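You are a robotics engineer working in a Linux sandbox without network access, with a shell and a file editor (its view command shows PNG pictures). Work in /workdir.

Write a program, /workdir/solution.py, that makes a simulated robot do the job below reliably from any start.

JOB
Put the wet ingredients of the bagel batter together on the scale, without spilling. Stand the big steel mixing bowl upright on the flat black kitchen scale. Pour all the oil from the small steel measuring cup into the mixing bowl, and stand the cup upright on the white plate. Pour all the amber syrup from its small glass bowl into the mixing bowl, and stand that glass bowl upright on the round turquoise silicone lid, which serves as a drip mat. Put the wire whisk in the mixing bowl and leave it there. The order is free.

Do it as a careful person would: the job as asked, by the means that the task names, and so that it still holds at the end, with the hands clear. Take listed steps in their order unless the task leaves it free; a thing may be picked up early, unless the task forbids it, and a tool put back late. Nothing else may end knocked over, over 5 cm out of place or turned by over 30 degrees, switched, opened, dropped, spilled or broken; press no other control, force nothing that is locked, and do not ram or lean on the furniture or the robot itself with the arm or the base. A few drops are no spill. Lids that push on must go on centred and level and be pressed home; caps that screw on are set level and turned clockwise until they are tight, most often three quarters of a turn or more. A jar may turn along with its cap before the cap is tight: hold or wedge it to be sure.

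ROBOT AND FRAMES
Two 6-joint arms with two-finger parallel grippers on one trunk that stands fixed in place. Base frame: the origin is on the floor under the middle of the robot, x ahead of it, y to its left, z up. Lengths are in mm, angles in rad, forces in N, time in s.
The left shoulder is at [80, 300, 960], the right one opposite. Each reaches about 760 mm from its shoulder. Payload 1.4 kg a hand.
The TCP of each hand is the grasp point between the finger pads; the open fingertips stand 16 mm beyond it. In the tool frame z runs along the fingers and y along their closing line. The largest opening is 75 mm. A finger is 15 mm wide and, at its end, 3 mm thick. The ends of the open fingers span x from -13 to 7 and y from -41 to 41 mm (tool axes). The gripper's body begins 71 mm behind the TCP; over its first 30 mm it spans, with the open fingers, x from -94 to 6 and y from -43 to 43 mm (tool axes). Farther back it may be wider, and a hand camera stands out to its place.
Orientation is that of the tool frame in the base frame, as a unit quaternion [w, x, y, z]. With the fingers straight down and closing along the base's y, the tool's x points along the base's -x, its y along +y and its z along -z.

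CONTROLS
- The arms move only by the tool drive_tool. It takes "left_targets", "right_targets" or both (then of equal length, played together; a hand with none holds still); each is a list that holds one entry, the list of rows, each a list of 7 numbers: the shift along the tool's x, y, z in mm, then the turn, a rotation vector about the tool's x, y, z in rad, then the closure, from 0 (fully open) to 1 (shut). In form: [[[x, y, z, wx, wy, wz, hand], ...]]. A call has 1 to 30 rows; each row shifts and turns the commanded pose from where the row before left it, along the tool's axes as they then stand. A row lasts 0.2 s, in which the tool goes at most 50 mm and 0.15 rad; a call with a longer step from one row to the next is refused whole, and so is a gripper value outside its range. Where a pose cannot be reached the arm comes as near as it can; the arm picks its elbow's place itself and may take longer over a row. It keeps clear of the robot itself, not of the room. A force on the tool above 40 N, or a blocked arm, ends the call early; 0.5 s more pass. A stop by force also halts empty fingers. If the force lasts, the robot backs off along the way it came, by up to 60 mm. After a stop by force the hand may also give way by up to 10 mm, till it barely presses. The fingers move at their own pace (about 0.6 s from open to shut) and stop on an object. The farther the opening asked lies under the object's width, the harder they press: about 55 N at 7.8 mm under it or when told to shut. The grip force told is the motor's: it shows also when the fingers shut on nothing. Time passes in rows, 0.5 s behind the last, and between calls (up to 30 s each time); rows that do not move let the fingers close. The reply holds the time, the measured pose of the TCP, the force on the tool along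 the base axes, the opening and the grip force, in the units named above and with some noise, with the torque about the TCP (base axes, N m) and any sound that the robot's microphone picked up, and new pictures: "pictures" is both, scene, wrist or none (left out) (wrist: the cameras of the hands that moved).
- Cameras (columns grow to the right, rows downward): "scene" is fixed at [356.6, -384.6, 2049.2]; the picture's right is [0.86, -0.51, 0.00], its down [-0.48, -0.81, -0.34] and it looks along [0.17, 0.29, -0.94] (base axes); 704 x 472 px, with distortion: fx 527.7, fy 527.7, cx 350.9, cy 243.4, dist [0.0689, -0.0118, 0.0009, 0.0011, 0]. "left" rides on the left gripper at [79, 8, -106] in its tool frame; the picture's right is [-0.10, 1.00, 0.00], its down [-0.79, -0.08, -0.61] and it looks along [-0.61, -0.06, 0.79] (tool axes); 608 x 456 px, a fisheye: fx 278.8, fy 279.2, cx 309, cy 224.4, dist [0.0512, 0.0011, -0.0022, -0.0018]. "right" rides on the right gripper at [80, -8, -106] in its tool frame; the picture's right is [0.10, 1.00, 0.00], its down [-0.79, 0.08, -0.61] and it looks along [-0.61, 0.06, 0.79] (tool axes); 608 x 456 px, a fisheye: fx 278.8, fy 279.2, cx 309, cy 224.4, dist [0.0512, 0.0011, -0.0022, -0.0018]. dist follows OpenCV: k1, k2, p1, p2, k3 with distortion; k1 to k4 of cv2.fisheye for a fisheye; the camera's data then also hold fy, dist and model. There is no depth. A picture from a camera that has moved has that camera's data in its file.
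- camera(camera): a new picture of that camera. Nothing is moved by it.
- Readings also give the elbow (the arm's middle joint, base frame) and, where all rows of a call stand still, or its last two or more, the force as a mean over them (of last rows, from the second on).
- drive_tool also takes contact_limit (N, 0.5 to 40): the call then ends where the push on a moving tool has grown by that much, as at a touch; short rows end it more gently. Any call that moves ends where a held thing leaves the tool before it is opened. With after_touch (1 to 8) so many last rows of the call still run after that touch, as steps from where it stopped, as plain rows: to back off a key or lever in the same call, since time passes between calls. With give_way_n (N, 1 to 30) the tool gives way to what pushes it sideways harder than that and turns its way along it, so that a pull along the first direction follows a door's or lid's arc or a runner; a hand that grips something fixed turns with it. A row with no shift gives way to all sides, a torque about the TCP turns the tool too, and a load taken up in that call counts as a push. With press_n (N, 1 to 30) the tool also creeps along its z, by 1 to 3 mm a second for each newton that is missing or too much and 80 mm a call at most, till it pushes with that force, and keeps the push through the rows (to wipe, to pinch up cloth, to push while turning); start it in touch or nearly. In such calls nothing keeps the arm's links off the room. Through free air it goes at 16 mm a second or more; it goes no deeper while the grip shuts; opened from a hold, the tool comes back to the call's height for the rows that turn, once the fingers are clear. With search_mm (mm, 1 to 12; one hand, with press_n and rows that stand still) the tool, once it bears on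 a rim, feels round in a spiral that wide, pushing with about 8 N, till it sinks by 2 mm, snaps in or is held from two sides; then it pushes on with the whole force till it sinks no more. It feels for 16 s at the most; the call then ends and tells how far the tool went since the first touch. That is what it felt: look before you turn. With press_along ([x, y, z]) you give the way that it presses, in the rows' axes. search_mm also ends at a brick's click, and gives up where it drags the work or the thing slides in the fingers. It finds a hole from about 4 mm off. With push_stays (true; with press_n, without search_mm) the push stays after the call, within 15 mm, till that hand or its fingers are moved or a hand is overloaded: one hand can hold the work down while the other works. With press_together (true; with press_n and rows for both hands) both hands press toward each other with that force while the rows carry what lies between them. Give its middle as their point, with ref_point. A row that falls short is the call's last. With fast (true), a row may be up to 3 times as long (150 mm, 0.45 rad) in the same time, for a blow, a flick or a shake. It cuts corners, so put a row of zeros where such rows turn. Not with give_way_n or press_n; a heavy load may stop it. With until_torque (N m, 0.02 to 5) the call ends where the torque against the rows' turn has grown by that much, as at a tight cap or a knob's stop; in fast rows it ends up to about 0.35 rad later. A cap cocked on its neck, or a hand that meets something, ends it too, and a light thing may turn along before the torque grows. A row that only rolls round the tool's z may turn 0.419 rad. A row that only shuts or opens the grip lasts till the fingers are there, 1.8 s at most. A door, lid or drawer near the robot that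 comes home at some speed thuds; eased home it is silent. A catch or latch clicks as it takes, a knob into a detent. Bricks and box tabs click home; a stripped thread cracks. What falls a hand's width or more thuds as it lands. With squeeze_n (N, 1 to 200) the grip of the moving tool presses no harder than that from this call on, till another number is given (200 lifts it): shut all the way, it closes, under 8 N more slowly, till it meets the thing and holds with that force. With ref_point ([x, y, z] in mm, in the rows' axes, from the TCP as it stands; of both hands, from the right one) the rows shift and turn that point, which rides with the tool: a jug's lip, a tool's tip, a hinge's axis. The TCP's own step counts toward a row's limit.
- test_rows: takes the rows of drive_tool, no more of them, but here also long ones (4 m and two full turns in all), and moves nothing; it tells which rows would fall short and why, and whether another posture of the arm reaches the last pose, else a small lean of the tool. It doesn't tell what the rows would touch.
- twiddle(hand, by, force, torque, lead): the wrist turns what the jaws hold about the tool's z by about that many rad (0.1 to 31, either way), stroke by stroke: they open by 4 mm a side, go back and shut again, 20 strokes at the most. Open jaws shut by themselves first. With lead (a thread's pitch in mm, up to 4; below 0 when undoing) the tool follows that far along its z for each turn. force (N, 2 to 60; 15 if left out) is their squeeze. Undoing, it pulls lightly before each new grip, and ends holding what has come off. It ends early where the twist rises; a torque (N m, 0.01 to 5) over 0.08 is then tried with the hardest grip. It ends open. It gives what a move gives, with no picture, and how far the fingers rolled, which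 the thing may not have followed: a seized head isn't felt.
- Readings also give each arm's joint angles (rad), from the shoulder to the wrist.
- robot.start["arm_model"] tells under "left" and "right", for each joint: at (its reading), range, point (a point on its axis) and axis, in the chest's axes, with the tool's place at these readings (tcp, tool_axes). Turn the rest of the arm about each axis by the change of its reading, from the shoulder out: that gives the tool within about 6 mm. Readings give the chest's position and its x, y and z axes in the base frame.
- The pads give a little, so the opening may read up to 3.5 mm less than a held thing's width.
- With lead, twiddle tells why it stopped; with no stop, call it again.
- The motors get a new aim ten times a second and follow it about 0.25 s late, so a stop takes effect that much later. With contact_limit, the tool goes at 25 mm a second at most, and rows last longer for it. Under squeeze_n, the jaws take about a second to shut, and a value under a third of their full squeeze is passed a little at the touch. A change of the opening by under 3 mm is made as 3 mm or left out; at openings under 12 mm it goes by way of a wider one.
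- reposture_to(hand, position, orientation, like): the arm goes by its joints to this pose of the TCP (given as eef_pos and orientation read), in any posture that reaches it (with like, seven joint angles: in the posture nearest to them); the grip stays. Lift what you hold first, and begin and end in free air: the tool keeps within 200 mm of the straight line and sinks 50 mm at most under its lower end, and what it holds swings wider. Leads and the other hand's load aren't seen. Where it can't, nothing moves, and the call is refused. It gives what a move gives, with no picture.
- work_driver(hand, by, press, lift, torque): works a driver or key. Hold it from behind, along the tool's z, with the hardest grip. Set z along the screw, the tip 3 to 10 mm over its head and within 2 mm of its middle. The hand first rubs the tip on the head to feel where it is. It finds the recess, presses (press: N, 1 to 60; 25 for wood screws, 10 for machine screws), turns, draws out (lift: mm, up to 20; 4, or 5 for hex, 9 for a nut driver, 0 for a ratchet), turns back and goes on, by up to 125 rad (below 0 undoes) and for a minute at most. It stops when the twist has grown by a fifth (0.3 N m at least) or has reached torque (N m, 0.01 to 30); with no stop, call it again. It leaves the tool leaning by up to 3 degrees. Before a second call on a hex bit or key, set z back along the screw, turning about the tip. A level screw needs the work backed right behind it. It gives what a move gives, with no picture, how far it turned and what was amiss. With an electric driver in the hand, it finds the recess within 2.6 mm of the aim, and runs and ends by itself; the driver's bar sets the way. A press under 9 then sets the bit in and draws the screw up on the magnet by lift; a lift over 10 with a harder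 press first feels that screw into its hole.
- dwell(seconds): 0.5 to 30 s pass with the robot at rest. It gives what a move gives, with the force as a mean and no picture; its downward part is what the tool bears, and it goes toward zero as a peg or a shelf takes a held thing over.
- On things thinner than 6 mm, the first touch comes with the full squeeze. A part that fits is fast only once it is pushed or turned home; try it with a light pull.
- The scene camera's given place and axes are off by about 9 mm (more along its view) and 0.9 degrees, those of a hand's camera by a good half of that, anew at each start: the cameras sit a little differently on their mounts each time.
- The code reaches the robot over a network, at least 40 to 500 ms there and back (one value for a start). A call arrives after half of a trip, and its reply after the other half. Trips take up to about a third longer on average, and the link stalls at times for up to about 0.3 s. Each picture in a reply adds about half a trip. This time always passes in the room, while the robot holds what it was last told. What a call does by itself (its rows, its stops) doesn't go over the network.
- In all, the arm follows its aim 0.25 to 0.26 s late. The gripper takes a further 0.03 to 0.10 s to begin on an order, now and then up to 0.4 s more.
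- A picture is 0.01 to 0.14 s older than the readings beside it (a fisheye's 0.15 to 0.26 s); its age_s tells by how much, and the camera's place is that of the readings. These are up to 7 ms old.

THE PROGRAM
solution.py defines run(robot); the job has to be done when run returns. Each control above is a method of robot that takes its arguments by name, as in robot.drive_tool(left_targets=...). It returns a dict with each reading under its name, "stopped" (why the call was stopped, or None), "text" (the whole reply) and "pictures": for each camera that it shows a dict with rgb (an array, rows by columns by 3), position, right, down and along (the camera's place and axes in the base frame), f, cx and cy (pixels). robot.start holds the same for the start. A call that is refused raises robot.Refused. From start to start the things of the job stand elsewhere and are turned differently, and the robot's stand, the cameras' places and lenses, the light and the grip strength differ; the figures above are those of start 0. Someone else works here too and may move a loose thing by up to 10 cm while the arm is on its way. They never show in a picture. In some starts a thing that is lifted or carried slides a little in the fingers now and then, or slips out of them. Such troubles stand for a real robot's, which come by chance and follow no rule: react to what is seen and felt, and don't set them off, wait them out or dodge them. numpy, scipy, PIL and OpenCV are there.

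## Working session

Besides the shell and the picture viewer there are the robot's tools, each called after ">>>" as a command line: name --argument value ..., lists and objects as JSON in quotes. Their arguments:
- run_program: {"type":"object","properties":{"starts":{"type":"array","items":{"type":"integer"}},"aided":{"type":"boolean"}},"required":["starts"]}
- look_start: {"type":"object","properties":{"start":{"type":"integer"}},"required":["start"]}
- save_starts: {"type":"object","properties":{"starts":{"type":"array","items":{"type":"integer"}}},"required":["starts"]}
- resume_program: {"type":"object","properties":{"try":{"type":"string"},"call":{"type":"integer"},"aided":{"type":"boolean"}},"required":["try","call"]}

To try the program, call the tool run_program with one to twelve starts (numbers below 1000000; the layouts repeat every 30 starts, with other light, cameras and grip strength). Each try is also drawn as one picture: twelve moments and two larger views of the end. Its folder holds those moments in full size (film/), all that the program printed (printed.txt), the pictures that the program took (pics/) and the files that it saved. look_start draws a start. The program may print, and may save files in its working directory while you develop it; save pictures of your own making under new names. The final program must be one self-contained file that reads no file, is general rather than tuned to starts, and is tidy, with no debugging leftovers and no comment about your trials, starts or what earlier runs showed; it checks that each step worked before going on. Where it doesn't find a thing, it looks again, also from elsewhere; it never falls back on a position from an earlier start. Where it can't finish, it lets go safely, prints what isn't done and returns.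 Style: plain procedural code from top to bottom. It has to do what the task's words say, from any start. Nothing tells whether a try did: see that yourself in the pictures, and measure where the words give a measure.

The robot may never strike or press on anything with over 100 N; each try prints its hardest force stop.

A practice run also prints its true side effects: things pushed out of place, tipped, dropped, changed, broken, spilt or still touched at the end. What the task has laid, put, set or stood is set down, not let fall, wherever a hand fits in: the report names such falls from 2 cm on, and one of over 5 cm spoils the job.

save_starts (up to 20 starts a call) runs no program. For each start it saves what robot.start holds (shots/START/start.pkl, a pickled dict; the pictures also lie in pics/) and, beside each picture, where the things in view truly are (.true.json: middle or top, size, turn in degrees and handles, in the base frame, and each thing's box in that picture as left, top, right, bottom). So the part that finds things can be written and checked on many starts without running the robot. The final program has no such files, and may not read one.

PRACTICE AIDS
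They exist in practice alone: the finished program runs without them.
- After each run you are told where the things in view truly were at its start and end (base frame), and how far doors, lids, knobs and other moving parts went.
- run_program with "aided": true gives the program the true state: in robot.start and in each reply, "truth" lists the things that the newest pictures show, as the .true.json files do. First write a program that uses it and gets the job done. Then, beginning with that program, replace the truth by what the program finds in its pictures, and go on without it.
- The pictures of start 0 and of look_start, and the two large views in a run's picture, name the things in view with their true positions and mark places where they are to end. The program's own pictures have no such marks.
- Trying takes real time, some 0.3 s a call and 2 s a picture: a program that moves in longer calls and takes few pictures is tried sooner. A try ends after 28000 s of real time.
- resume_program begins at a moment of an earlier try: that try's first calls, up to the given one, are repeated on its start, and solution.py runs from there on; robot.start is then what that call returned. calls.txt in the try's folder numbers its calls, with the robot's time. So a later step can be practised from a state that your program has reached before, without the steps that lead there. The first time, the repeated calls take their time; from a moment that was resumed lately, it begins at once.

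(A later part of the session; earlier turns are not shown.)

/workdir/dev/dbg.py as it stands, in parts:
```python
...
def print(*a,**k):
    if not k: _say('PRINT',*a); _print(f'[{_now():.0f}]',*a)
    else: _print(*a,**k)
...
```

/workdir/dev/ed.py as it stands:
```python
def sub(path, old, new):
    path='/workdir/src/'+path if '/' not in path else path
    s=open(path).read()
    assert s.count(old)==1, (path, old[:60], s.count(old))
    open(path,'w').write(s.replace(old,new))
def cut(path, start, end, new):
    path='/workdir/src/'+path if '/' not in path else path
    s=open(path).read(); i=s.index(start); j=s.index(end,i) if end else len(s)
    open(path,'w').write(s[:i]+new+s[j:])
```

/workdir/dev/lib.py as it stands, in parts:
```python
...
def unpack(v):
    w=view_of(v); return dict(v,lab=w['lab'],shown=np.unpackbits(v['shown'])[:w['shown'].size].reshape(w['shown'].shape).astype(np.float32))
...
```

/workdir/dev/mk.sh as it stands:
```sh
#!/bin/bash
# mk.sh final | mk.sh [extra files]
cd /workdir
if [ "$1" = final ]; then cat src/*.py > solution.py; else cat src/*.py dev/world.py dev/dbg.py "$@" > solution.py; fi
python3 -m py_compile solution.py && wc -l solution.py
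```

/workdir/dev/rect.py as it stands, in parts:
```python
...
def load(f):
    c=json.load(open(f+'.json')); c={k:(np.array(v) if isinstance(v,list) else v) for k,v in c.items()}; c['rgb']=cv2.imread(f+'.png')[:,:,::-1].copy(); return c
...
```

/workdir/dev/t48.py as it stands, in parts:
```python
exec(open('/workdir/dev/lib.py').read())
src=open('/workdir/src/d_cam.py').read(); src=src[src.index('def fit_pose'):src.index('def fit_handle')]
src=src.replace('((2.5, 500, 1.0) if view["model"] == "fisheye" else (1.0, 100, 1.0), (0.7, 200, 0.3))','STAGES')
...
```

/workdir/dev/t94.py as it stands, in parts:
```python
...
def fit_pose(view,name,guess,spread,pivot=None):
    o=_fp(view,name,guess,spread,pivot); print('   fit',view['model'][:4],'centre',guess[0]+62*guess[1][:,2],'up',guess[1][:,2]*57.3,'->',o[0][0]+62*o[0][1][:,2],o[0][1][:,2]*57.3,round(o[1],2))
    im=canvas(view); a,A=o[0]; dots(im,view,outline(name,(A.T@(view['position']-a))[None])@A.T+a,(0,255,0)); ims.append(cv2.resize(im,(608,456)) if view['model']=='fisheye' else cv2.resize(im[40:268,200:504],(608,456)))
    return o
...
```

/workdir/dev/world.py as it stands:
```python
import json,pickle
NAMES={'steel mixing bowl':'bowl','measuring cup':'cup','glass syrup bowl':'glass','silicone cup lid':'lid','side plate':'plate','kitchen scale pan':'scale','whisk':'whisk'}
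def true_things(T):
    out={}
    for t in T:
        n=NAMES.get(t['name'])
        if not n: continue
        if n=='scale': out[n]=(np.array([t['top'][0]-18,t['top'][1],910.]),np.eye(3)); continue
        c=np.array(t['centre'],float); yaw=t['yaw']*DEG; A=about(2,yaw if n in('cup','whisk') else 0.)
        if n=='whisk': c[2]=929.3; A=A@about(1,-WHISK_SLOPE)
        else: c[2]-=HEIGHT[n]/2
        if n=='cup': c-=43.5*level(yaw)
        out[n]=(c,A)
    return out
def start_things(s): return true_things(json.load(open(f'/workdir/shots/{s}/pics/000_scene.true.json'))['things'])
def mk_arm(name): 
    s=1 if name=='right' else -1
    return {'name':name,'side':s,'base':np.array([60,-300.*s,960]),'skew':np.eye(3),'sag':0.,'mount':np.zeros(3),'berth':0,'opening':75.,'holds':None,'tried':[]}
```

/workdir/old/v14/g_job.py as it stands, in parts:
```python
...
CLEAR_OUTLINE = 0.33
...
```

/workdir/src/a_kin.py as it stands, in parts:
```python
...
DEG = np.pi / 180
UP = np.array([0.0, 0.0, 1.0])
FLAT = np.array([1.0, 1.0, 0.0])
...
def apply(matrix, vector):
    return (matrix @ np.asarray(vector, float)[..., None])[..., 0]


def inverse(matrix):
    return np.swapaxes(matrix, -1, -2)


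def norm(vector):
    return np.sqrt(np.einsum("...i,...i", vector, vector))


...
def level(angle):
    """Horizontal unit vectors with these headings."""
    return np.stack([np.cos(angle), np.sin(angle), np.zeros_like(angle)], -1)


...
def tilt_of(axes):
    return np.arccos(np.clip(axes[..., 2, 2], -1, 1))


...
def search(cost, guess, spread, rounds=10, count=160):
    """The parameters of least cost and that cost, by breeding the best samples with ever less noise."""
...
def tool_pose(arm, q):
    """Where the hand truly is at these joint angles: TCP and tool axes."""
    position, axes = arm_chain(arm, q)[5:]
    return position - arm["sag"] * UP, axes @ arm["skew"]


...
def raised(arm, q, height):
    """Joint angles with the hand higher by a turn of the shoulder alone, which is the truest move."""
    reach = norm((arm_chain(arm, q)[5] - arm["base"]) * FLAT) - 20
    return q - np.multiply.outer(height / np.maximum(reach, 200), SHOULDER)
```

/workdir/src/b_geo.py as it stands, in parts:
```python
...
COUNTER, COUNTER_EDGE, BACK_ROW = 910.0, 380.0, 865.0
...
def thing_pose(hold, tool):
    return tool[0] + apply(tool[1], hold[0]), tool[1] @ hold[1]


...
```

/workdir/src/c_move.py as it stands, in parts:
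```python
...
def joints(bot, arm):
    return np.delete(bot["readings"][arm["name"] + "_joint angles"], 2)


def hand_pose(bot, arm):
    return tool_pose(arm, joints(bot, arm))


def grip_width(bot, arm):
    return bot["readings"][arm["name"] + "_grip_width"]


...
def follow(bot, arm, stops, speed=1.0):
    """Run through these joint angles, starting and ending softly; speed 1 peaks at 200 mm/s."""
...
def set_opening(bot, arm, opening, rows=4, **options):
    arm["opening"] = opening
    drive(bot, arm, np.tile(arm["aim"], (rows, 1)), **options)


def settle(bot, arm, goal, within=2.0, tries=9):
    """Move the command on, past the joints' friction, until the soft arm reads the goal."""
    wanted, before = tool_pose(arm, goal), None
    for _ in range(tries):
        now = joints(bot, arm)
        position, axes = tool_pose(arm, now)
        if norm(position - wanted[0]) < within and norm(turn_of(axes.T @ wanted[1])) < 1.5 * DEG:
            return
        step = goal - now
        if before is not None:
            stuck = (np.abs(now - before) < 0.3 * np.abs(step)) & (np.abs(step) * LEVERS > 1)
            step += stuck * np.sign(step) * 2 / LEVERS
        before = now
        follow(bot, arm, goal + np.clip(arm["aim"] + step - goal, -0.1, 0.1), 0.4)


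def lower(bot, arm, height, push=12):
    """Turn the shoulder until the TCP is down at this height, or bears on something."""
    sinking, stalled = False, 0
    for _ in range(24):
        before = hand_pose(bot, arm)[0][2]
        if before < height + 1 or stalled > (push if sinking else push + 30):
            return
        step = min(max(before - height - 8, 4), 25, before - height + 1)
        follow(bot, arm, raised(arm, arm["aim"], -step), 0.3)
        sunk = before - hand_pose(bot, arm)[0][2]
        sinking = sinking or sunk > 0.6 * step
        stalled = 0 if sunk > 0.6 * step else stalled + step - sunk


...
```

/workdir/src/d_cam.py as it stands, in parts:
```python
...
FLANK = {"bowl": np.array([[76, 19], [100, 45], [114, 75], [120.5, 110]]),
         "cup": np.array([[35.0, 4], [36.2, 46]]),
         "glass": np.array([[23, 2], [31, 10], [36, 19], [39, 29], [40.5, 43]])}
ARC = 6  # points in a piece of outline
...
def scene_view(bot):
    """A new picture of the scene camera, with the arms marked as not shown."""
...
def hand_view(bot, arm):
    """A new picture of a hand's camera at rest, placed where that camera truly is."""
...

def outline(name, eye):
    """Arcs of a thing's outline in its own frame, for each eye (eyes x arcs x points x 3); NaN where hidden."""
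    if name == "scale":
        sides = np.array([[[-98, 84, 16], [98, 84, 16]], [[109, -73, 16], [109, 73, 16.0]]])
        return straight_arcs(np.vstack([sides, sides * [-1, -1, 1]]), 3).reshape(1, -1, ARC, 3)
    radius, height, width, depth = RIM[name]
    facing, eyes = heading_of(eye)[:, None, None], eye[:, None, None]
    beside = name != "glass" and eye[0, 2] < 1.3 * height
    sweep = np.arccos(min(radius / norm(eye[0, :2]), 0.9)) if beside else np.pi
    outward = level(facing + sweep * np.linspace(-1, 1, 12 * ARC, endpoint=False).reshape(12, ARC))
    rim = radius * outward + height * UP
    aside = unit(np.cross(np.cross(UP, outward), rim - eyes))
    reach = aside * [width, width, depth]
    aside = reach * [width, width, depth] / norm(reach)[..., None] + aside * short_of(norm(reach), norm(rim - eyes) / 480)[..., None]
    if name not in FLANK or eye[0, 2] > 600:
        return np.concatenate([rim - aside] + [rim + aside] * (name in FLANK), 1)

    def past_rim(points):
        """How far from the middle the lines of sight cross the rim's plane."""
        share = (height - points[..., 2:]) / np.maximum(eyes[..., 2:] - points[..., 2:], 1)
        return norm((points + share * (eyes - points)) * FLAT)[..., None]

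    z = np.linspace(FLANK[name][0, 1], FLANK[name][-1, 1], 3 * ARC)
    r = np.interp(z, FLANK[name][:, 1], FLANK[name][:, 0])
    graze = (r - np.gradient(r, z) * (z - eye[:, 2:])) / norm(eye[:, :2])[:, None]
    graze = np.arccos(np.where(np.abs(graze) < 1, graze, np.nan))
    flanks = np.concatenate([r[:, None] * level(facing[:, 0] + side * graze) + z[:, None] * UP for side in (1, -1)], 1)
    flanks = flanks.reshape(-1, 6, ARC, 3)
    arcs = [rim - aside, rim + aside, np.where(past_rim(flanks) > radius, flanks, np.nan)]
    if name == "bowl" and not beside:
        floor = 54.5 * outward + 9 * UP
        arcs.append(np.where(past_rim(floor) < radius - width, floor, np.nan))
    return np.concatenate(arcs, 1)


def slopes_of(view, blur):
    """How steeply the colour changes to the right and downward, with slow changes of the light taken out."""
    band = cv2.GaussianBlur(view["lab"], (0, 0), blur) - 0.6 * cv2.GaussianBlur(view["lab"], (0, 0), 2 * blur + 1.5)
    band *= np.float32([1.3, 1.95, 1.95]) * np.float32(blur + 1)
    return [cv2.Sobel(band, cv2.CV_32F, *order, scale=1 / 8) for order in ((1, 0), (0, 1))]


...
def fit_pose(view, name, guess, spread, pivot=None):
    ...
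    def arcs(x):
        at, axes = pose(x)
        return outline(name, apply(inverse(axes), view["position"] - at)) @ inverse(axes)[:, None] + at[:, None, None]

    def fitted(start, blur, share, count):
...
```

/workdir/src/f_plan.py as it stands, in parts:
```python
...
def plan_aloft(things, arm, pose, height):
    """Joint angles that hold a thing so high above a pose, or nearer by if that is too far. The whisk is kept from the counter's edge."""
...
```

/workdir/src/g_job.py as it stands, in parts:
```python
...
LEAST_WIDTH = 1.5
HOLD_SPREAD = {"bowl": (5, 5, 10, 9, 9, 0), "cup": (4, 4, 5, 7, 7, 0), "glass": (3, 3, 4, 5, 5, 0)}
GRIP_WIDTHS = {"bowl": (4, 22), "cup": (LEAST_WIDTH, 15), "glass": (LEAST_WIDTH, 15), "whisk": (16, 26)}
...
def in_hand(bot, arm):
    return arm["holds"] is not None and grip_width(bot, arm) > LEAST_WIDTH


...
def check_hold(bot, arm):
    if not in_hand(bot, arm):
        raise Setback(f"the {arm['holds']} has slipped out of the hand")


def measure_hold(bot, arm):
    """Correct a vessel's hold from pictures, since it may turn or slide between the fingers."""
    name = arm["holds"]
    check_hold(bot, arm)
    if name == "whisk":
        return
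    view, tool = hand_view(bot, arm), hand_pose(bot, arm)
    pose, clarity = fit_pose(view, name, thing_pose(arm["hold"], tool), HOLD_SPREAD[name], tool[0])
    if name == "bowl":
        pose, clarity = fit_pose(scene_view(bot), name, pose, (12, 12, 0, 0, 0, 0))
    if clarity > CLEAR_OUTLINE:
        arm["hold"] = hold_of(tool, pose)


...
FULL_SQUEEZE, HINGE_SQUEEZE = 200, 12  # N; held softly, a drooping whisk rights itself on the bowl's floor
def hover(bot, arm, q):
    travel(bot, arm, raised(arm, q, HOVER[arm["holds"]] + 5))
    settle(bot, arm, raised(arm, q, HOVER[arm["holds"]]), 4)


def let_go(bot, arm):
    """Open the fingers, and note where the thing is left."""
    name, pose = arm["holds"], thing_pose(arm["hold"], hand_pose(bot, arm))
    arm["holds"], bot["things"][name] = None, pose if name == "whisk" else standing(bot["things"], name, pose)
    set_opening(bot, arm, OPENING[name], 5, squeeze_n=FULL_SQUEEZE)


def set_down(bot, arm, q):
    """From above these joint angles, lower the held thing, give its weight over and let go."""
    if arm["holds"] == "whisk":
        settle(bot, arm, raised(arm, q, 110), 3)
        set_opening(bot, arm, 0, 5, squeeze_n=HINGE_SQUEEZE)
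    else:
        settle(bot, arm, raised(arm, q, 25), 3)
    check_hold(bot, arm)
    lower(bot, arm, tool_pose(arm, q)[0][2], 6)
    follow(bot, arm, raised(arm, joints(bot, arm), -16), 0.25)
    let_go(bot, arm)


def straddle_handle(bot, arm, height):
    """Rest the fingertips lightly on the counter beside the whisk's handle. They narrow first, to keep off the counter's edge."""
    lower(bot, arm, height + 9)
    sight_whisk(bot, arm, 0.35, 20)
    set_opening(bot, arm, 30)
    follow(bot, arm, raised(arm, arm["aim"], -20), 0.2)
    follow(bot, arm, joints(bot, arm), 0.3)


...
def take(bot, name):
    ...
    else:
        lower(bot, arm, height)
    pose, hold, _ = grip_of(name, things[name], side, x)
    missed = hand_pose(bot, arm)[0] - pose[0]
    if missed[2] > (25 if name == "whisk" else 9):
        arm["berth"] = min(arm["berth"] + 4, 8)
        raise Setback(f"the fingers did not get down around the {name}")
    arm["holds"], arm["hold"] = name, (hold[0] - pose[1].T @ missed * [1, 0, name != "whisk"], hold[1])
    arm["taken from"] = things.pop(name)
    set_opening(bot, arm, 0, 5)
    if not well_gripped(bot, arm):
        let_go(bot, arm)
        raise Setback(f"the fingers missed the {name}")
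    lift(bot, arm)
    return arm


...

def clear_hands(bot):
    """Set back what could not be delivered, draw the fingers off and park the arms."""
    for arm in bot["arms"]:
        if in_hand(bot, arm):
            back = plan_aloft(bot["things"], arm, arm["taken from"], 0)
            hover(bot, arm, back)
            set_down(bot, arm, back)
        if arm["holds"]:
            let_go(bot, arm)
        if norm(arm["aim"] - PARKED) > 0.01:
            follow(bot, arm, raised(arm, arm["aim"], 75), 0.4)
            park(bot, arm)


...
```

```bash
cd /workdir && cat > dev/t96.py <<'EOF'
exec(open('/workdir/dev/lib.py').read())
from multiprocessing import Pool
D=pickle.load(open('/workdir/dev/bowls.pkl','rb'))
_outline=outline; MODE={'floor':True,'r':54.5,'z':9}
def outline(name,eye):
    o=_outline(name,eye)
    if name=='bowl' and eye[0,2]>600 and MODE['floor']:
        outward=level(np.linspace(-1,1,12*ARC,endpoint=False).reshape(12,ARC)*np.pi)
        o=np.concatenate([o,np.broadcast_to(MODE['r']*outward+MODE['z']*UP,(len(o),12,ARC,3))],1)
    return o
def centre(p): return p[0]+62.5*p[1][:,2]
def one(i):
    e=D[i]; s=e['scene']; arm=e['arm']; bot={'readings':s['readings']}; tool=hand_pose(bot,arm); view=unpack(s['view'])
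    T=s['truth']['bowl'][0]+62.5*UP; prior=thing_pose(e['first'],tool); res={}
    MODE['floor']=False
    res['prior']=prior,0
    res['old']=fit_pose(view,'bowl',e['hand']['pose'],(12,12,0,0,0,0))
    res['xy']=fit_pose(view,'bowl',prior,(12,12,0,0,0,0))
    res['rim']=fit_pose(view,'bowl',prior,(10,10,0,7,7,0),tool[0])
    MODE['floor']=True
    res['floor']=fit_pose(view,'bowl',prior,(10,10,0,7,7,0),tool[0])
    return {k:np.r_[centre(p)-T,tilt_of(p[1])/DEG-(e['tilt'] or 0),c] for k,(p,c) in res.items()},grip_width(bot,arm)
if __name__=='__main__':
    R=Pool(2).map(one,range(len(D)))
    for k in R[0][0]:
        E=np.array([r[0][k] for r in R]); print(k,'mean',E.mean(0),'std',E.std(0),'max',np.abs(E).max(0))
    for e,(r,w) in zip(D,R): print(e['src'],round(e['t']),int(e['new']),w,e['tilt'],r['prior'][:4].round(),r['old'][:4].round(),r['rim'][:4].round(),r['floor'][:4].round(),round(r['floor'][4],2))
EOF
OMP_NUM_THREADS=1 python3 dev/t96.py
```

```text
prior mean [-2.5  1.3 -1.8 -0.8  0. ] std [ 5.4  8.5 15.1  3.8  0. ] max [25.3 23.4 38.1 12.   0. ]
old mean [-0.5  0.3 -0.7  0.   0.6] std [ 6.2  9.3 12.8  3.9  0. ] max [15.8 32.2 34.8 10.   0.7]
xy mean [-1.2  0.7 -1.7 -0.8  0.6] std [ 8.2 10.5 15.7  3.8  0.1] max [27.4 34.2 40.2 12.   0.7]
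rim mean [-0.9  1.1  1.7  0.5  0.7] std [5.9 7.6 8.6 2.6 0. ] max [15.6 30.2 38.1  9.4  0.7]
floor mean [-0.1  1.2  3.8  0.   0.6] std [5.4 6.9 5.6 1.5 0. ] max [14.1 21.5 16.9  6.4  0.7]
044_start107 107 1 7.9 8 [ 2. -5. 11. -4.] [ 7.  9.  9. -4.] [ 4. 10. -1.  3.] [ 7. 10.  3.  0.] 0.68
044_start107 121 0 7.9 3 [ 5. -3. 13.  2.] [9. 1. 9. 1.] [ 6.  7. -2.  5.] [ 7.  1.  7. -2.] 0.66
044_start111 88 1 8.0 5 [ 3. -1.  1.  0.] [ 1. -3. -2.  2.] [-1.  1.  1.  0.] [1. 4. 1. 0.] 0.64
044_start111 101 0 8.0 6 [ 2. -2.  4.  1.] [-3. -2. -1. -4.] [-2.  2.  2. -0.] [-2.  3.  4.  0.] 0.67
044_start126 100 1 6.6 6 [-1. -0.  5. -2.] [ 3. -2.  1.  0.] [ 8.  8.  6. -2.] [ 6.  2.  1. -0.] 0.61
044_start126 117 0 6.6 7 [ 1. -1.  7.  2.] [  0.  -6. -17.  -4.] [5. 3. 9. 3.] [ 4.  4. 10.  2.] 0.67
044_start136 88 1 7.7 2 [-1. -4.  1.  0.] [ 3. 11.  4. -2.] [ 1.  4. -3.  2.] [-3.  9.  0.  1.] 0.64
044_start136 100 0 7.7 2 [-0. -3.  5.  1.] [ -6.   3. -21.   6.] [-2. 13. 10.  3.] [-3. 10.  4. -0.] 0.6
044_start62 86 1 7.9 4 [-2. -1.  5. -1.] [ 4.  5. -6.  3.] [-0. -1.  7. -0.] [0. 1. 2. 1.] 0.64
044_start62 97 0 7.9 5 [-3. -2.  6.  1.] [ 7.  4. -1. -1.] [10. 11. -6.  4.] [ 5.  4.  6. -2.] 0.63
044_start71 87 1 12.8 13 [ -4.  16. -33.  -9.] [  1.   9. -16. -10.] [ -7.   3. -10.  -4.] [-0.  4.  1. -1.] 0.63
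044_start71 100 0 12.8 10 [ -8.  17. -26.  -0.] [-8.  2. -1. -7.] [-4.  5. -9. -4.] [-0. -1.  4. -0.] 0.6
044_start71 198 1 12.5 9 [ -5. -15. -22.  -6.] [-1. -0.  4.  3.] [ -9.  -7. -10.  -5.] [-4. -2. -1. -1.] 0.61
044_start71 215 0 12.5 4 [-15.   3. -23.   4.] [-6.  3. -2.  1.] [-12.   1. -16.   0.] [-6.  6. -1.  1.] 0.67
044_start71 450 1 12.8 6 [ -4.  10. -20.  -2.] [-6. -7. -2.  1.] [ 0. -2. -2. -1.] [-0. -2. -0. -0.] 0.58
044_start71 466 0 12.8 10 [ -2.  22. -22.   4.] [-1. -9.  2. -1.] [ 2. -9.  0.  2.] [ -4.  -6. -14.  -2.] 0.57
044_start73 91 1 13.0 10 [  8. -18. -30.  -5.] [ -5. -11.  -5.  -3.] [-7. -7.  2.  1.] [-7. -5.  5.  2.] 0.62
044_start73 103 0 6.2 13 [ 5. 10. 20. -6.] [-4. -5. 35. -6.] [-10. -16.   4.   5.] [ -8. -14.  11.   1.] 0.68
044_start73 137 0 6.2 8 [ 6.  9. 22. -4.] [ -2. -12.  30.  -2.] [ -8. -20.   4.   6.] [ -7. -16.  13.   1.] 0.63
044_start73 243 1 7.8 5 [-4.  5. 10. -2.] [ 3. 11.  8. -0.] [ 3.  9. -1.  3.] [ 4. 10.  4.  0.] 0.67
044_start73 254 0 7.8 5 [-3.  8. 10.  1.] [  1.  13. -22.   3.] [5. 8. 1. 4.] [ 5. 12.  6.  0.] 0.65
044_start80 97 1 14.8 14 [-11.  -8. -35. -12.] [ 0.  2.  4. -1.] [-9.  3. -7. -3.] [-4.  5. -0.  1.] 0.58
044_start80 109 0 14.8 8 [ -3. -17. -31.   3.] [ 3.  8. 10.  2.] [ -4.   1. -20.  -3.] [ 1.  5. -5. -3.] 0.55
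044_start81 92 1 6.5 3 [ 2. -3.  8. -1.] [ 6. 23. 29.  8.] [ 4.  7.  7. -1.] [ 2.  7. 10. -2.] 0.65
044_start81 103 0 6.5 9 [ 4. -2. 13. -1.] [-8. 14. 25. -8.] [-4. 11. 13. -1.] [-5. 10. 14. -2.] 0.6
044_start81 204 1 6.5 2 [-6.  1.  3.  1.] [ 2. -3. -5.  2.] [-5. -4.  7.  0.] [-5. -4.  7. -0.] 0.65
044_start81 214 0 6.2 6 [-8.  3.  3. -2.] [  2.   1. -18.  -2.] [-3. -5.  7.  4.] [-5. -5.  6.  1.] 0.67
044_start82 83 1 14.1 10 [ -7. -12. -24.  -7.] [-12. -16. -15.  -8.] [-6. -6. -1. -1.] [-5. -2.  1.  0.] 0.65
044_start82 94 0 14.1 12 [ -4.  -6. -14.  -6.] [-8. -7. -1. -5.] [-4. -8.  1.  1.] [-4. -7.  3.  1.] 0.69
044_start82 186 1 7.0 7 [-2. -3. 11. -4.] [-1.  3.  1. -1.] [-5.  0.  2.  3.] [-5.  1.  7. -2.] 0.63
044_start82 194 0 7.0 3 [-5. -4. 11.  4.] [-2.  0. -0.  3.] [-7. -1. 11.  3.] [-4.  2.  3.  1.] 0.68
044_start83 90 1 7.7 3 [-8. -9.  5.  2.] [ 10. -11.   3.   4.] [ 1. -9. 10. -0.] [  3. -10.   7.   1.] 0.63
044_start83 108 0 7.7 3 [-6. -2. 20.  3.] [16.  4. 28.  8.] [ 7. -7. 15.  1.] [ 7. -5. 15.  1.] 0.65
044_start83 352 1 12.5 4 [-15.  -5. -12.  -1.] [ -5. -13.  12.   6.] [-14. -23.   4.   1.] [-13. -21.   5.   1.] 0.58
044_start83 369 0 12.5 3 [-3. -9. -7.  8.] [ -9. -10.  14.   2.] [-11. -11.  16.  -0.] [-11. -11.  17.   0.] 0.63
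047_start240 85 1 7.7 5 [-0.  6.  3.  1.] [  0. -10.   1.   2.] [-3. -6. 10. -2.] [-2. -4. 12. -1.] 0.66
047_start240 104 0 7.2 5 [-5. -7. 14.  2.] [-5.  9. 25.  7.] [-8. -8.  4. -2.] [-7. -6.  8. -1.] 0.7
047_start240 204 1 6.0 2 [-4.  4.  9.  1.] [-5. -5. -6.  3.] [-5. -4. 13.  0.] [-6. -6. 17. -0.] 0.65
047_start240 216 0 6.0 7 [-7.  4.  9. -1.] [-5. -5. -4. -0.] [-5. -5. 16.  4.] [-6. -5. 16.  3.] 0.68
047_start241 81 1 6.4 3 [-3.  5. -2.  1.] [ -3.   8. -10.   3.] [ 6. 13.  3. -2.] [ 8. 14.  4. -2.] 0.58
047_start241 92 0 6.4 8 [-2.  6.  1.  0.] [ -0.  10. -10.  -2.] [ 6. 10. -1.  3.] [10. 21.  6.  2.] 0.51
047_start241 320 1 6.5 7 [ 1.  2.  9. -4.] [14. 11. 15. -6.] [ 8. -3.  1.  0.] [ 8. -3.  1.  0.] 0.64
047_start241 332 0 6.5 10 [ 5. -7.  5. -2.] [ 8. -3.  5. -6.] [ 7. -2.  0. -1.] [13.  0.  8.  0.] 0.57
047_start242 84 1 7.3 4 [ 0.  1.  5. -2.] [13. 12. 16.  2.] [ 2. -0.  1.  1.] [ 4.  2.  4. -1.] 0.67
047_start242 96 0 7.3 6 [ 0. -3.  6. -2.] [ 9.  3. 18. -0.] [-1. -6.  0.  4.] [ 5. -1.  3. -1.] 0.64
047_start244 104 1 14.0 11 [  1. -11. -25.  -8.] [ 1. -1.  1. -5.] [ 6. -1. -5. -3.] [3. 5. 2. 1.] 0.58
047_start244 119 0 14.0 9 [  2.  -9. -14.  -0.] [-7.  6. 13. -2.] [1. 3. 4. 0.] [1. 3. 4. 0.] 0.65
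047_start245 86 1 7.2 6 [-2.  1.  9. -2.] [ 7.  1. -2. -1.] [ 0.  2.  9. -2.] [ 0.  3.  6. -1.] 0.63
047_start245 98 0 7.2 2 [-2.  0. 14.  2.] [8. 3. 4. 3.] [ 6.  0. 16.  1.] [ 3.  1.  8. -0.] 0.63
047_start246 87 1 7.4 4 [ 2. -0.  5. -2.] [ 4. 11. 11. -3.] [0. 4. 2. 1.] [ 3.  5.  4. -1.] 0.67
047_start246 100 0 7.4 5 [ 2. -1.  9. -0.] [ 2.  2. -1. -1.] [ 3.  3.  8. -3.] [ 4.  2.  5. -1.] 0.63
047_start247 86 1 6.8 3 [-2. -1. -1. -0.] [ -6.  -6. -17.   6.] [10. -6.  4.  1.] [ 8. -4. -1.  1.] 0.62
047_start247 98 0 6.8 9 [-1. -5.  2.  3.] [  0. -10. -17.  -4.] [10. -5.  6. -2.] [11. -4.  6. -1.] 0.61
047_start248 95 1 7.0 4 [1. 0. 4. 0.] [10. -7. -1.  1.] [ 9. -5.  3.  1.] [11. -3.  2.  1.] 0.69
047_start248 108 0 7.0 5 [ 1. -3.  4.  2.] [  9. -11.  -9.   0.] [ 8.  1. 12.  2.] [ 8.  2. 10.  3.] 0.66
047_start249 84 1 6.3 3 [-8.  0.  4. -0.] [-11. -13. -11.   3.] [-9.  2.  5.  0.] [-5. -1.  4.  0.] 0.55
047_start249 96 0 6.3 4 [-11.  -4.   4.   0.] [ -9. -32. -14.   2.] [-3. -6.  5.  1.] [-2.  2.  8.  0.] 0.49
047_start249 350 1 13.2 11 [  1.  13. -28.  -8.] [ -6. -22. -15.  -4.] [-1. -3.  1.  0.] [ 2. -0. -0. -0.] 0.66
047_start249 366 0 13.2 12 [ -9.  14. -21.   1.] [-11.  -6. -18.  -3.] [ 1.  6.  7. -1.] [ 4.  8. 12.  1.] 0.6
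047_start249 448 1 12.6 9 [-24.  -2. -26.  -5.] [-7.  6.  1. -0.] [-5.  5. -2.  0.] [-5.  5. -1.  1.] 0.58
047_start249 458 0 12.6 4 [-25.  -9. -24.   6.] [-8.  1. -8.  1.] [-10.  -4. -15.   2.] [ -9.   1. -10.  -1.] 0.58
047_start250 122 1 6.0 3 [-0.  3.  1. -1.] [ -5.  -4. -15.   3.] [1. 6. 2. 0.] [1. 6. 1. 0.] 0.69
047_start250 135 0 6.0 9 [-2.  3. -1.  1.] [ -4.  -1. -18.  -1.] [-1. -3. -4. -1.] [-1. -2. -2. -1.] 0.69
047_start250 234 1 7.2 5 [ 2. -0.  5. -2.] [ 5.  5. 11. -3.] [ 1. -1. -2.  2.] [ 2. -1. -2.  2.] 0.65
047_start250 249 0 7.2 6 [ 1. -3.  6. -1.] [ 4. 21.  9. -1.] [ 4.  9. -1.  2.] [ 4.  9. -1.  2.] 0.66
047_start250 515 1 15.6 6 [  3.  13. -20.  -3.] [ 3. -2. -6. -2.] [ 2. -3. -7. -2.] [ 3. -1. -5. -1.] 0.69
047_start250 532 0 15.6 9 [ -9.  11. -23.   0.] [ -4. -19. -18.  -6.] [  2. -12.  -7.  -0.] [  2. -12.  -7.  -0.] 0.62
047_start251 86 1 12.8 13 [ -3.  17. -37.  -9.] [-6.  3. -2. -1.] [-11.  14. -38.  -7.] [-8.  0. -2. -0.] 0.61
047_start251 100 0 12.8 2 [ -2.  16. -26.  12.] [-4.  0. 11.  6.] [-10.   5. -12.   8.] [-7. -4. -4. -0.] 0.59
047_start251 337 1 13.0 9 [  4.  10. -25.  -5.] [ -1.   4. -13.  -5.] [-1.  0.  0. -0.] [ -2.   6. -13.  -6.] 0.57
047_start251 356 0 13.0 6 [ -8.  16. -16.   2.] [ 2. 11.  6.  3.] [ -4.  30. -29.   9.] [-0. 10. -4. -5.] 0.57
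047_start252 100 1 6.1 5 [ 2. -2.  4. -2.] [  4.  -0. -11.   2.] [ 3. -3.  3. -1.] [ 3. -3.  2. -1.] 0.63
047_start252 113 0 6.0 12 [-2. -6.  6. -2.] [ 3. -1.  5.  3.] [ 1. -3.  8.  0.] [-0. -2.  5. -1.] 0.63
048_start253 100 1 13.4 11 [ -0. -16. -24.  -6.] [-10.  -2.   4.   2.] [-12.   2.   3.   0.] [-11.   2.   2.   0.] 0.52
048_start253 114 0 13.4 2 [-5. -0. -5.  6.] [-8.  9. 23.  7.] [-16.   2.   8.  -1.] [-14.   0.   5.   1.] 0.64
048_start254 107 1 8.0 3 [-2.  4.  1.  1.] [ -6.  -5. -10.   3.] [-4.  1. -1.  1.] [-1.  4.  3.  0.] 0.67
048_start254 122 0 8.0 7 [-5.  4.  4.  0.] [-3. -2. -5. -0.] [2. 1. 9. 2.] [0. 1. 5. 1.] 0.69
048_start255 89 1 7.2 6 [-2. -2.  8. -3.] [-1.  5. -6.  1.] [ 0. 11.  1.  1.] [0. 9. 1. 1.] 0.66
048_start255 103 0 7.2 5 [-0.  0. 16.  4.] [-10.  -8. -16.  -3.] [-4.  3.  5.  2.] [-3.  2.  7.  2.] 0.71
048_start256 94 1 6.3 3 [ 1. -5.  6. -1.] [-5.  6. -7.  3.] [ 1.  5.  8. -1.] [-0.  5.  6. -0.] 0.63
048_start256 105 0 6.3 7 [ 1. -6.  9.  1.] [8. 9. 5. 3.] [ 6.  6. 16.  2.] [ 4.  7.  9. -1.] 0.66
048_start257 92 1 6.0 6 [-1. -8. 12. -5.] [ 9.  8. 10.  2.] [ 4.  6.  8. -1.] [ 7.  5. 13. -2.] 0.66
048_start257 106 0 6.0 4 [  0. -11.  14.  -1.] [ 3. -1.  1. -3.] [ 0. -4.  6. -1.] [ 4. -4. 12. -3.] 0.65
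048_start258 98 1 6.1 4 [2. 4. 2. 1.] [ 4.  5. -9.  4.] [-0.  3.  7. -1.] [-0.  3.  7. -1.] 0.68
048_start258 110 0 6.1 7 [-0.  2.  8.  1.] [ -1.   6. -12.  -2.] [ 0.  1. 13.  1.] [ 0.  2. 12.  0.] 0.65
048_start259 100 1 6.1 5 [-1.  4.  7.  0.] [ 6. 21. 13.  3.] [ 5. 15.  4.  3.] [ 5. 14.  3.  3.] 0.69
048_start259 122 0 6.1 6 [ 1.  5. 20. -3.] [ 6. 18. 22. -1.] [ 4. 17. 15. -2.] [ 3. 14. 14.  1.] 0.65
048_start260 104 1 7.8 7 [ 2. -6. 10. -5.] [-3.  2. -7.  0.] [-5.  0. -0.  1.] [-3.  3.  2. -0.] 0.65
048_start260 118 0 7.8 5 [-0. -3. 16.  4.] [ 4. 10. 18.  7.] [-3.  3.  5. -1.] [-3.  2.  5. -1.] 0.68
048_start261 94 1 7.3 7 [-2.  2. 14. -5.] [ 3. -3.  2. -1.] [-1.  2.  9. -0.] [ 1. -1.  5.  1.] 0.65
048_start261 107 0 7.3 3 [-1. -3. 18.  6.] [ 4. -5.  8.  4.] [ 1. -8.  3. -2.] [ 2. -6.  9.  1.] 0.67
048_start262 93 1 14.3 6 [ -5.  16. -16.  -3.] [-9. 10. -4. -0.] [-3. 13.  2.  0.] [ 0. 16.  1. -0.] 0.63
048_start262 105 0 14.3 11 [-8. 20. -6.  1.] [-4. 13.  4. -5.] [-2. 16.  6. -2.] [ 2. 18. 11.  1.] 0.67
048_start263 93 1 13.4 10 [ -7.  19. -20.  -6.] [-15.   4. -11.  -4.] [-9. 12.  2.  1.] [-9. 12.  3.  1.] 0.64
048_start263 106 0 13.2 7 [-13.  12.  -5.  -5.] [-9. 11. 12.  2.] [-13.   6.   3.  -3.] [-8. 10. 12.  2.] 0.69
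048_start264 92 1 7.0 6 [-0.  7.  3. -4.] [ -5.   6. -13.   5.] [-2.  5. -6.  2.] [ 1.  7. -1. -2.] 0.66
048_start264 104 0 7.0 11 [-4.  8.  5.  2.] [ -7.   8. -13.  -3.] [2. 9. 3. 3.] [ 1. 10.  1.  1.] 0.66
048_start264 353 1 7.3 4 [-2. 12.  4. -1.] [ -4.   1. -15.   6.] [-2.  6. -3.  4.] [ 4.  7.  4. -1.] 0.67
048_start264 368 0 7.3 13 [-3.  2. -4.  1.] [  0.   3. -15.  -4.] [ 7. -4.  1.  2.] [ 6. -4. -1.  1.] 0.61
052_start231 81 1 6.5 6 [ 5. -3.  6. -4.] [ 9.  2.  5. -3.] [ 3.  5. -4.  1.] [ 2.  1. -4.  2.] 0.61
052_start231 92 0 6.5 2 [ 4. -5. 10.  3.] [ 1.  7. -2.  1.] [ 7. 13. -0.  9.] [1. 4. 5. 2.] 0.6
052_start64805 160 1 6.4 5 [-0. -2.  3. -0.] [-1. 11.  7. -1.] [-4.  3.  0.  1.] [-1.  5.  0.  2.] 0.69
052_start64805 172 0 6.4 1 [-4.  1. 13.  1.] [ 4.  5. 13.  6.] [-1.  3.  8. -0.] [-0.  2.  8. -0.] 0.7
052_start7106 59 1 6.2 4 [ 0.  2.  2. -0.] [ 1. -1.  9.  1.] [-1.  2.  1.  0.] [-1.  2. -0.  1.] 0.63
052_start7106 71 0 6.2 4 [-1.  3.  3. -0.] [-3.  5. -4.  2.] [-3.  3.  1.  2.] [-5.  0.  4. -1.] 0.69
052_start9117 116 1 15.2 13 [  5.  18. -38.  -8.] [-4. -5. -9. -7.] [ -7.  -4. -20.  -8.] [-8. -9. -3. -0.] 0.62
052_start9117 130 0 14.4 10 [-15.  21. -27.   3.] [-8. -2. -3. -5.] [ -8.   8. -23.  -0.] [-7. -9.  5. -3.] 0.62
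063_start305 73 1 5.9 5 [-5. -2.  1. -2.] [ -2. -13. -10.   0.] [ -0. -10.   0.  -1.] [ 0. -8. -1. -0.] 0.65
063_start305 87 0 5.9 7 [-4. -3.  5. -0.] [ -4. -13. -27.   1.] [-2. -2.  8.  2.] [-2. -0.  3.  1.] 0.67
063_start306 66 1 7.8 3 [-1. -4.  4. -1.] [  4. -14. -10.   3.] [ 7. -6.  1.  1.] [ 7. -6.  1.  1.] 0.65
063_start306 78 0 7.8 7 [-2. -5.  7.  1.] [  3. -19. -21.  -1.] [10. -5.  7.  1.] [ 9. -5.  7.  1.] 0.71
063_start307 67 1 7.7 8 [ 0.  0.  6. -3.] [ 4. -3.  5. -3.] [ 6. -1.  4. -2.] [ 7. -2.  3. -1.] 0.69
063_start307 80 0 7.7 7 [ 2. -6. -1.  2.] [ 6. -7. -6. -3.] [ 7. -6.  5. -0.] [ 7. -5.  3.  0.] 0.67
063_start4 66 1 7.6 3 [ 1. -1.  5. -2.] [-10.  -6. -11.   2.] [-8. -4.  0.  1.] [-8. -4.  1.  0.] 0.61
063_start4 78 0 7.6 6 [-2.  4. 17.  4.] [10.  4. 25.  9.] [-4.  6.  6.  1.] [-5.  1.  8. -3.] 0.6
075_start374 76 1 13.7 15 [-11.  14. -37. -12.] [-4. -8. -6. -6.] [-4. -3. -3. -2.] [-1. -4. -2. -1.] 0.66
075_start374 86 0 13.7 9 [-10.  23. -32.   7.] [  1. -19. -23.  -1.] [-5. -3.  2. -4.] [-0.  1.  1.  0.] 0.69
```

```bash
cd /workdir && python3 - <<'EOF'
import glob,re,numpy as np,collections
lag=collections.defaultdict(list); st=collections.defaultdict(list)
for f in sorted(glob.glob('runs/0[4-7]*/dbg.txt')):
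    if int(f[5:8])<44: continue
    cur=None; ph=None
    for l in open(f,errors='ignore'):
        m=re.search(r'\] TAKE (\w+)',l)
        if m: cur=m.group(1); ph='take'
        if '] PUT' in l: ph='put'
        if '] POUR' in l: ph='pour'
        m=re.search(r'lower (\d+) calls, left (\S+) lag (\S+)',l)
        if m: lag[cur,ph].append((float(m.group(3)),float(m.group(2)),f[5:-8]))
        m=re.search(r'settle (\d+) calls, off \[(.*?)\]',l)
        if m and int(m.group(1))>=8: st[cur,ph].append((m.group(2),f[5:-8]))
for k,v in lag.items():
    a=np.array([x[0] for x in v]); print(k,len(v),np.percentile(a,[0,10,50,90,100]).round(),sorted(v)[-3:])
for k,v in st.items(): print(k,len(v),v[:8])
EOF
grep -a -l "did not get through" runs/0[4-7]*/printed.txt
```

```text
('bowl', 'take') 63 [-0.  1.  3.  6. 10.] [(8.3, -0.5, '047_start240'), (8.6, -0.2, '066_start4'), (9.9, 0.7, '047_start250')]
('bowl', 'put') 62 [-41. -36. -22.  11.  53.] [(13.0, 12.5, '047_start240'), (16.6, 12.5, '044_start83'), (53.3, 8.1, '044_start73')]
('glass', 'take') 40 [ 0.  5.  7.  9. 10.] [(9.5, -1.1, '048_start254'), (9.7, 0.7, '048_start253'), (9.8, -0.1, '047_start240')]
('glass', 'put') 40 [ 1.  5.  8. 10. 13.] [(9.9, 5.4, '044_start136'), (10.4, 6.3, '052_start64805'), (12.8, 5.1, '048_start256')]
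('cup', 'take') 40 [ 4.  5.  7.  9. 10.] [(9.5, -0.1, '047_start246'), (9.5, 0.6, '052_start9117'), (9.8, -1.2, '048_start255')]
('cup', 'put') 40 [-6. -4. -1.  2.  9.] [(6.6, 0.5, '052_start7106'), (9.1, 4.0, '047_start251'), (9.4, 1.8, '044_start111')]
('whisk', 'take') 62 [ 2.  3. 21. 28. 39.] [(34.6, 27.8, '048_start262'), (38.7, 35.0, '044_start82'), (38.8, 33.9, '044_start83')]
('whisk', 'put') 48 [-5. -4. -1. 15. 40.] [(19.1, 0.3, '044_start126'), (23.9, 20.6, '064_start307'), (40.2, 4.6, '047_start246')]
('cup', 'take') 4 [('1.  0.1 0.6', '044_start126'), (' 0.7 -1.1  2.3', '047_start240'), ('-0.9  1.1 -1.5', '047_start247'), (' 0.1  0.3 -1.6', '047_start252')]
('glass', 'take') 5 [('-0.  -0.1  5.6', '044_start62'), ('-0.1  0.4  6.1', '047_start240'), ('-0.3 -0.1 14.7', '047_start250'), ('-1.1 -0.6  4.1', '048_start259'), ('-0.8  1.4  2.3', '048_start262')]
('bowl', 'put') 3 [('1.4 0.9 3.7', '044_start73'), ('0.3 1.2 2.4', '044_start73'), (' 0.9  1.  -3.7', '047_start248')]
('glass', 'put') 3 [(' 0.4 -0.2 -0.6', '047_start245'), ('-0.9 -0.5  6.4', '047_start252'), (' 0.1 -0.3  0.6', '048_start263')]
('whisk', 'take') 2 [('-0.7 -0.3  2.8', '062_start5'), ('-1.7 -1.2  1.1', '062_start5')]
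('whisk', 'put') 1 [('0.7 0.1 2.8', '071_start4')]
runs/044_start73/printed.txt
runs/050_start64805/printed.txt
runs/053_start302/printed.txt
runs/073_start374/printed.txt
```

```bash
cd /workdir && python3 - <<'EOF'
exec(open('dev/ed.py').read())
# the held mixing bowl is measured from above, by rim and floor
sub('d_cam.py','def outline(name, eye):\n    """Arcs of a thing\'s outline in its own frame, for each eye (eyes x arcs x points x 3); NaN where hidden."""',
 'def outline(name, eye, tilting=False):\n    """Arcs of a thing\'s outline in its own frame, for each eye (eyes x arcs x points x 3); NaN where hidden.\n\n    Where its tilt is sought, the mixing bowl\'s floor counts too.\n    """')
cut('d_cam.py','    if name not in FLANK or eye[0, 2] > 600:','    z = np.linspace(FLANK','''    arcs = [rim - aside] + [rim + aside] * (name in FLANK)

    def past_rim(points):
        """How far from the middle the lines of sight cross the rim's plane."""
        share = (height - points[..., 2:]) / np.maximum(eyes[..., 2:] - points[..., 2:], 1)
        return norm((points + share * (eyes - points)) * FLAT)[..., None]

    if name == "bowl" and tilting and not beside:
        floor = 54.5 * outward + 9 * UP
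        arcs.append(np.where(past_rim(floor) < radius - width, floor, np.nan))
    if name not in FLANK or eye[0, 2] > 600:
        return np.concatenate(arcs, 1)
''')
cut('d_cam.py','    arcs = [rim - aside, rim + aside, np.where','\n\ndef slopes_of','    return np.concatenate(arcs + [np.where(past_rim(flanks) > radius, flanks, np.nan)], 1)\n')
sub('d_cam.py','''        return outline(name, apply(inverse(axes), view["position"] - at)) @ inverse(axes)[:, None] + at[:, None, None]
''','''        eye = apply(inverse(axes), view["position"] - at)
        return outline(name, eye, spread[3] > 0) @ inverse(axes)[:, None] + at[:, None, None]
''')
sub('g_job.py','"bowl": (5, 5, 10, 9, 9, 0)','"bowl": (10, 10, 0, 7, 7, 0)')
cut('g_job.py','    """Correct a vessel\'s hold from pictures','    if clarity > CLEAR_OUTLINE:\n        arm["hold"]','''    """Correct a vessel's hold from a picture, since it may turn or slide between the fingers. The mixing bowl shows best from above."""
    name = arm["holds"]
    check_hold(bot, arm)
    if name == "whisk":
        return
    view, tool = scene_view(bot) if name == "bowl" else hand_view(bot, arm), hand_pose(bot, arm)
    pose, clarity = fit_pose(view, name, thing_pose(arm["hold"], tool), HOLD_SPREAD[name], tool[0])
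''')
# the command does not wind up against something under the hand
sub('c_move.py','''def settle(bot, arm, goal, within=2.0, tries=9):
    """Move the command on, past the joints' friction, until the soft arm reads the goal."""''','''def held_up(bot, arm):
    """How far the hand stays above its command."""
    return hand_pose(bot, arm)[0][2] - tool_pose(arm, arm["aim"])[0][2]


def settle(bot, arm, goal, within=2.0, tries=9):
    """Move the command on, past the joints' friction, until the soft arm reads the goal or bears on something."""''')
sub('c_move.py','''        step = goal - now
        if before is not None:
''','''        step = goal - now
        if before is not None:
            if held_up(bot, arm) > 22:
                return
''')
sub('c_move.py','if before < height + 1 or stalled > (push if sinking else push + 30):','if before < height + 1 or stalled > (push if sinking else push + 30) or held_up(bot, arm) > 35:')
cut('g_job.py','def set_down(bot, arm, q):','\n\ndef straddle_handle','''def touch_down(bot, arm, height):
    """Lower the held thing until the TCP is at this height or it bears, give its weight over and let go."""
    lower(bot, arm, height, 6)
    follow(bot, arm, raised(arm, joints(bot, arm), -16), 0.25)
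    let_go(bot, arm)


def set_down(bot, arm, q):
    """From above these joint angles, set the held thing down."""
    if arm["holds"] == "whisk":
        settle(bot, arm, raised(arm, q, 110), 3)
        set_opening(bot, arm, 0, 5, squeeze_n=HINGE_SQUEEZE)
    else:
        settle(bot, arm, raised(arm, q, 25), 3)
    check_hold(bot, arm)
    touch_down(bot, arm, tool_pose(arm, q)[0][2])
''')
sub('g_job.py','''def clear_hands(bot):
    """Set back what could not be delivered, draw the fingers off and park the arms."""
    for arm in bot["arms"]:
        if in_hand(bot, arm):
            back = plan_aloft(bot["things"], arm, arm["taken from"], 0)
            hover(bot, arm, back)
            set_down(bot, arm, back)
''','''def set_back(bot, arm):
    """Set the held thing back where it was taken or, when that has failed twice, down right where it is."""
    arm["set-backs"] += 1
    if arm["set-backs"] > 2:
        touch_down(bot, arm, COUNTER)
    else:
        back = plan_aloft(bot["things"], arm, arm["taken from"], 0)
        hover(bot, arm, back)
        set_down(bot, arm, back)


def clear_hands(bot):
    """Set back what could not be delivered, draw the fingers off and park the arms."""
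    for arm in bot["arms"]:
        if in_hand(bot, arm):
            set_back(bot, arm)
''')
sub('g_job.py','    arm["taken from"] = things.pop(name)\n','    arm["taken from"], arm["set-backs"] = things.pop(name), 0\n')
EOF
sed -n 82,125p src/d_cam.py; diff <(cat old/v22/*.py) <(cat src/*.py) | grep -c '^[<>]'
sed -i 's/^def outline(name,eye):/def outline(name,eye,t=False):/; s/o=_outline(name,eye)/return _outline(name,eye,t and MODE["floor"])/; s/^    for e,(r,w) in zip(D,R): print.*/    pass/' dev/t96.py; OMP_NUM_THREADS=1 python3 dev/t96.py
```

```text
def outline(name, eye, tilting=False):
    """Arcs of a thing's outline in its own frame, for each eye (eyes x arcs x points x 3); NaN where hidden.

    Where its tilt is sought, the mixing bowl's floor counts too.
    """
    if name == "scale":
        sides = np.array([[[-98, 84, 16], [98, 84, 16]], [[109, -73, 16], [109, 73, 16.0]]])
        return straight_arcs(np.vstack([sides, sides * [-1, -1, 1]]), 3).reshape(1, -1, ARC, 3)
    radius, height, width, depth = RIM[name]
    facing, eyes = heading_of(eye)[:, None, None], eye[:, None, None]
    beside = name != "glass" and eye[0, 2] < 1.3 * height
    sweep = np.arccos(min(radius / norm(eye[0, :2]), 0.9)) if beside else np.pi
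    outward = level(facing + sweep * np.linspace(-1, 1, 12 * ARC, endpoint=False).reshape(12, ARC))
    rim = radius * outward + height * UP
    aside = unit(np.cross(np.cross(UP, outward), rim - eyes))
    reach = aside * [width, width, depth]
    aside = reach * [width, width, depth] / norm(reach)[..., None] + aside * short_of(norm(reach), norm(rim - eyes) / 480)[..., None]
    arcs = [rim - aside] + [rim + aside] * (name in FLANK)

    def past_rim(points):
        """How far from the middle the lines of sight cross the rim's plane."""
        share = (height - points[..., 2:]) / np.maximum(eyes[..., 2:] - points[..., 2:], 1)
        return norm((points + share * (eyes - points)) * FLAT)[..., None]

    if name == "bowl" and tilting and not beside:
        floor = 54.5 * outward + 9 * UP
        arcs.append(np.where(past_rim(floor) < radius - width, floor, np.nan))
    if name not in FLANK or eye[0, 2] > 600:
        return np.concatenate(arcs, 1)
    z = np.linspace(FLANK[name][0, 1], FLANK[name][-1, 1], 3 * ARC)
    r = np.interp(z, FLANK[name][:, 1], FLANK[name][:, 0])
    graze = (r - np.gradient(r, z) * (z - eye[:, 2:])) / norm(eye[:, :2])[:, None]
    graze = np.arccos(np.where(np.abs(graze) < 1, graze, np.nan))
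    flanks = np.concatenate([r[:, None] * level(facing[:, 0] + side * graze) + z[:, None] * UP for side in (1, -1)], 1)
    flanks = flanks.reshape(-1, 6, ARC, 3)
    return np.concatenate(arcs + [np.where(past_rim(flanks) > radius, flanks, np.nan)], 1)


def slopes_of(view, blur):
    """How steeply the colour changes to the right and downward, with slow changes of the light taken out."""
    band = cv2.GaussianBlur(view["lab"], (0, 0), blur) - 0.6 * cv2.GaussianBlur(view["lab"], (0, 0), 2 * blur + 1.5)
    band *= np.float32([1.3, 1.95, 1.95]) * np.float32(blur + 1)
    return [cv2.Sobel(band, cv2.CV_32F, *order, scale=1 / 8) for order in ((1, 0), (0, 1))]

73
prior mean [-2.5  1.3 -1.8 -0.8  0. ] std [ 5.4  8.5 15.1  3.8  0. ] max [25.3 23.4 38.1 12.   0. ]
old mean [-0.5  0.3 -0.7  0.   0.6] std [ 6.2  9.3 12.8  3.9  0. ] max [15.8 32.2 34.8 10.   0.7]
xy mean [-1.2  0.7 -1.7 -0.8  0.6] std [ 8.2 10.5 15.7  3.8  0.1] max [27.4 34.2 40.2 12.   0.7]
rim mean [-0.9  1.1  1.7  0.5  0.7] std [5.9 7.6 8.6 2.6 0. ] max [15.6 30.2 38.1  9.4  0.7]
floor mean [-0.2  1.1  3.9 -0.1  0.6] std [5.5 6.8 5.4 1.5 0. ] max [14.5 21.8 16.9  6.3  0.7]
```

```bash
cd /workdir && dev/mk.sh
```

```text
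1593 solution.py
```

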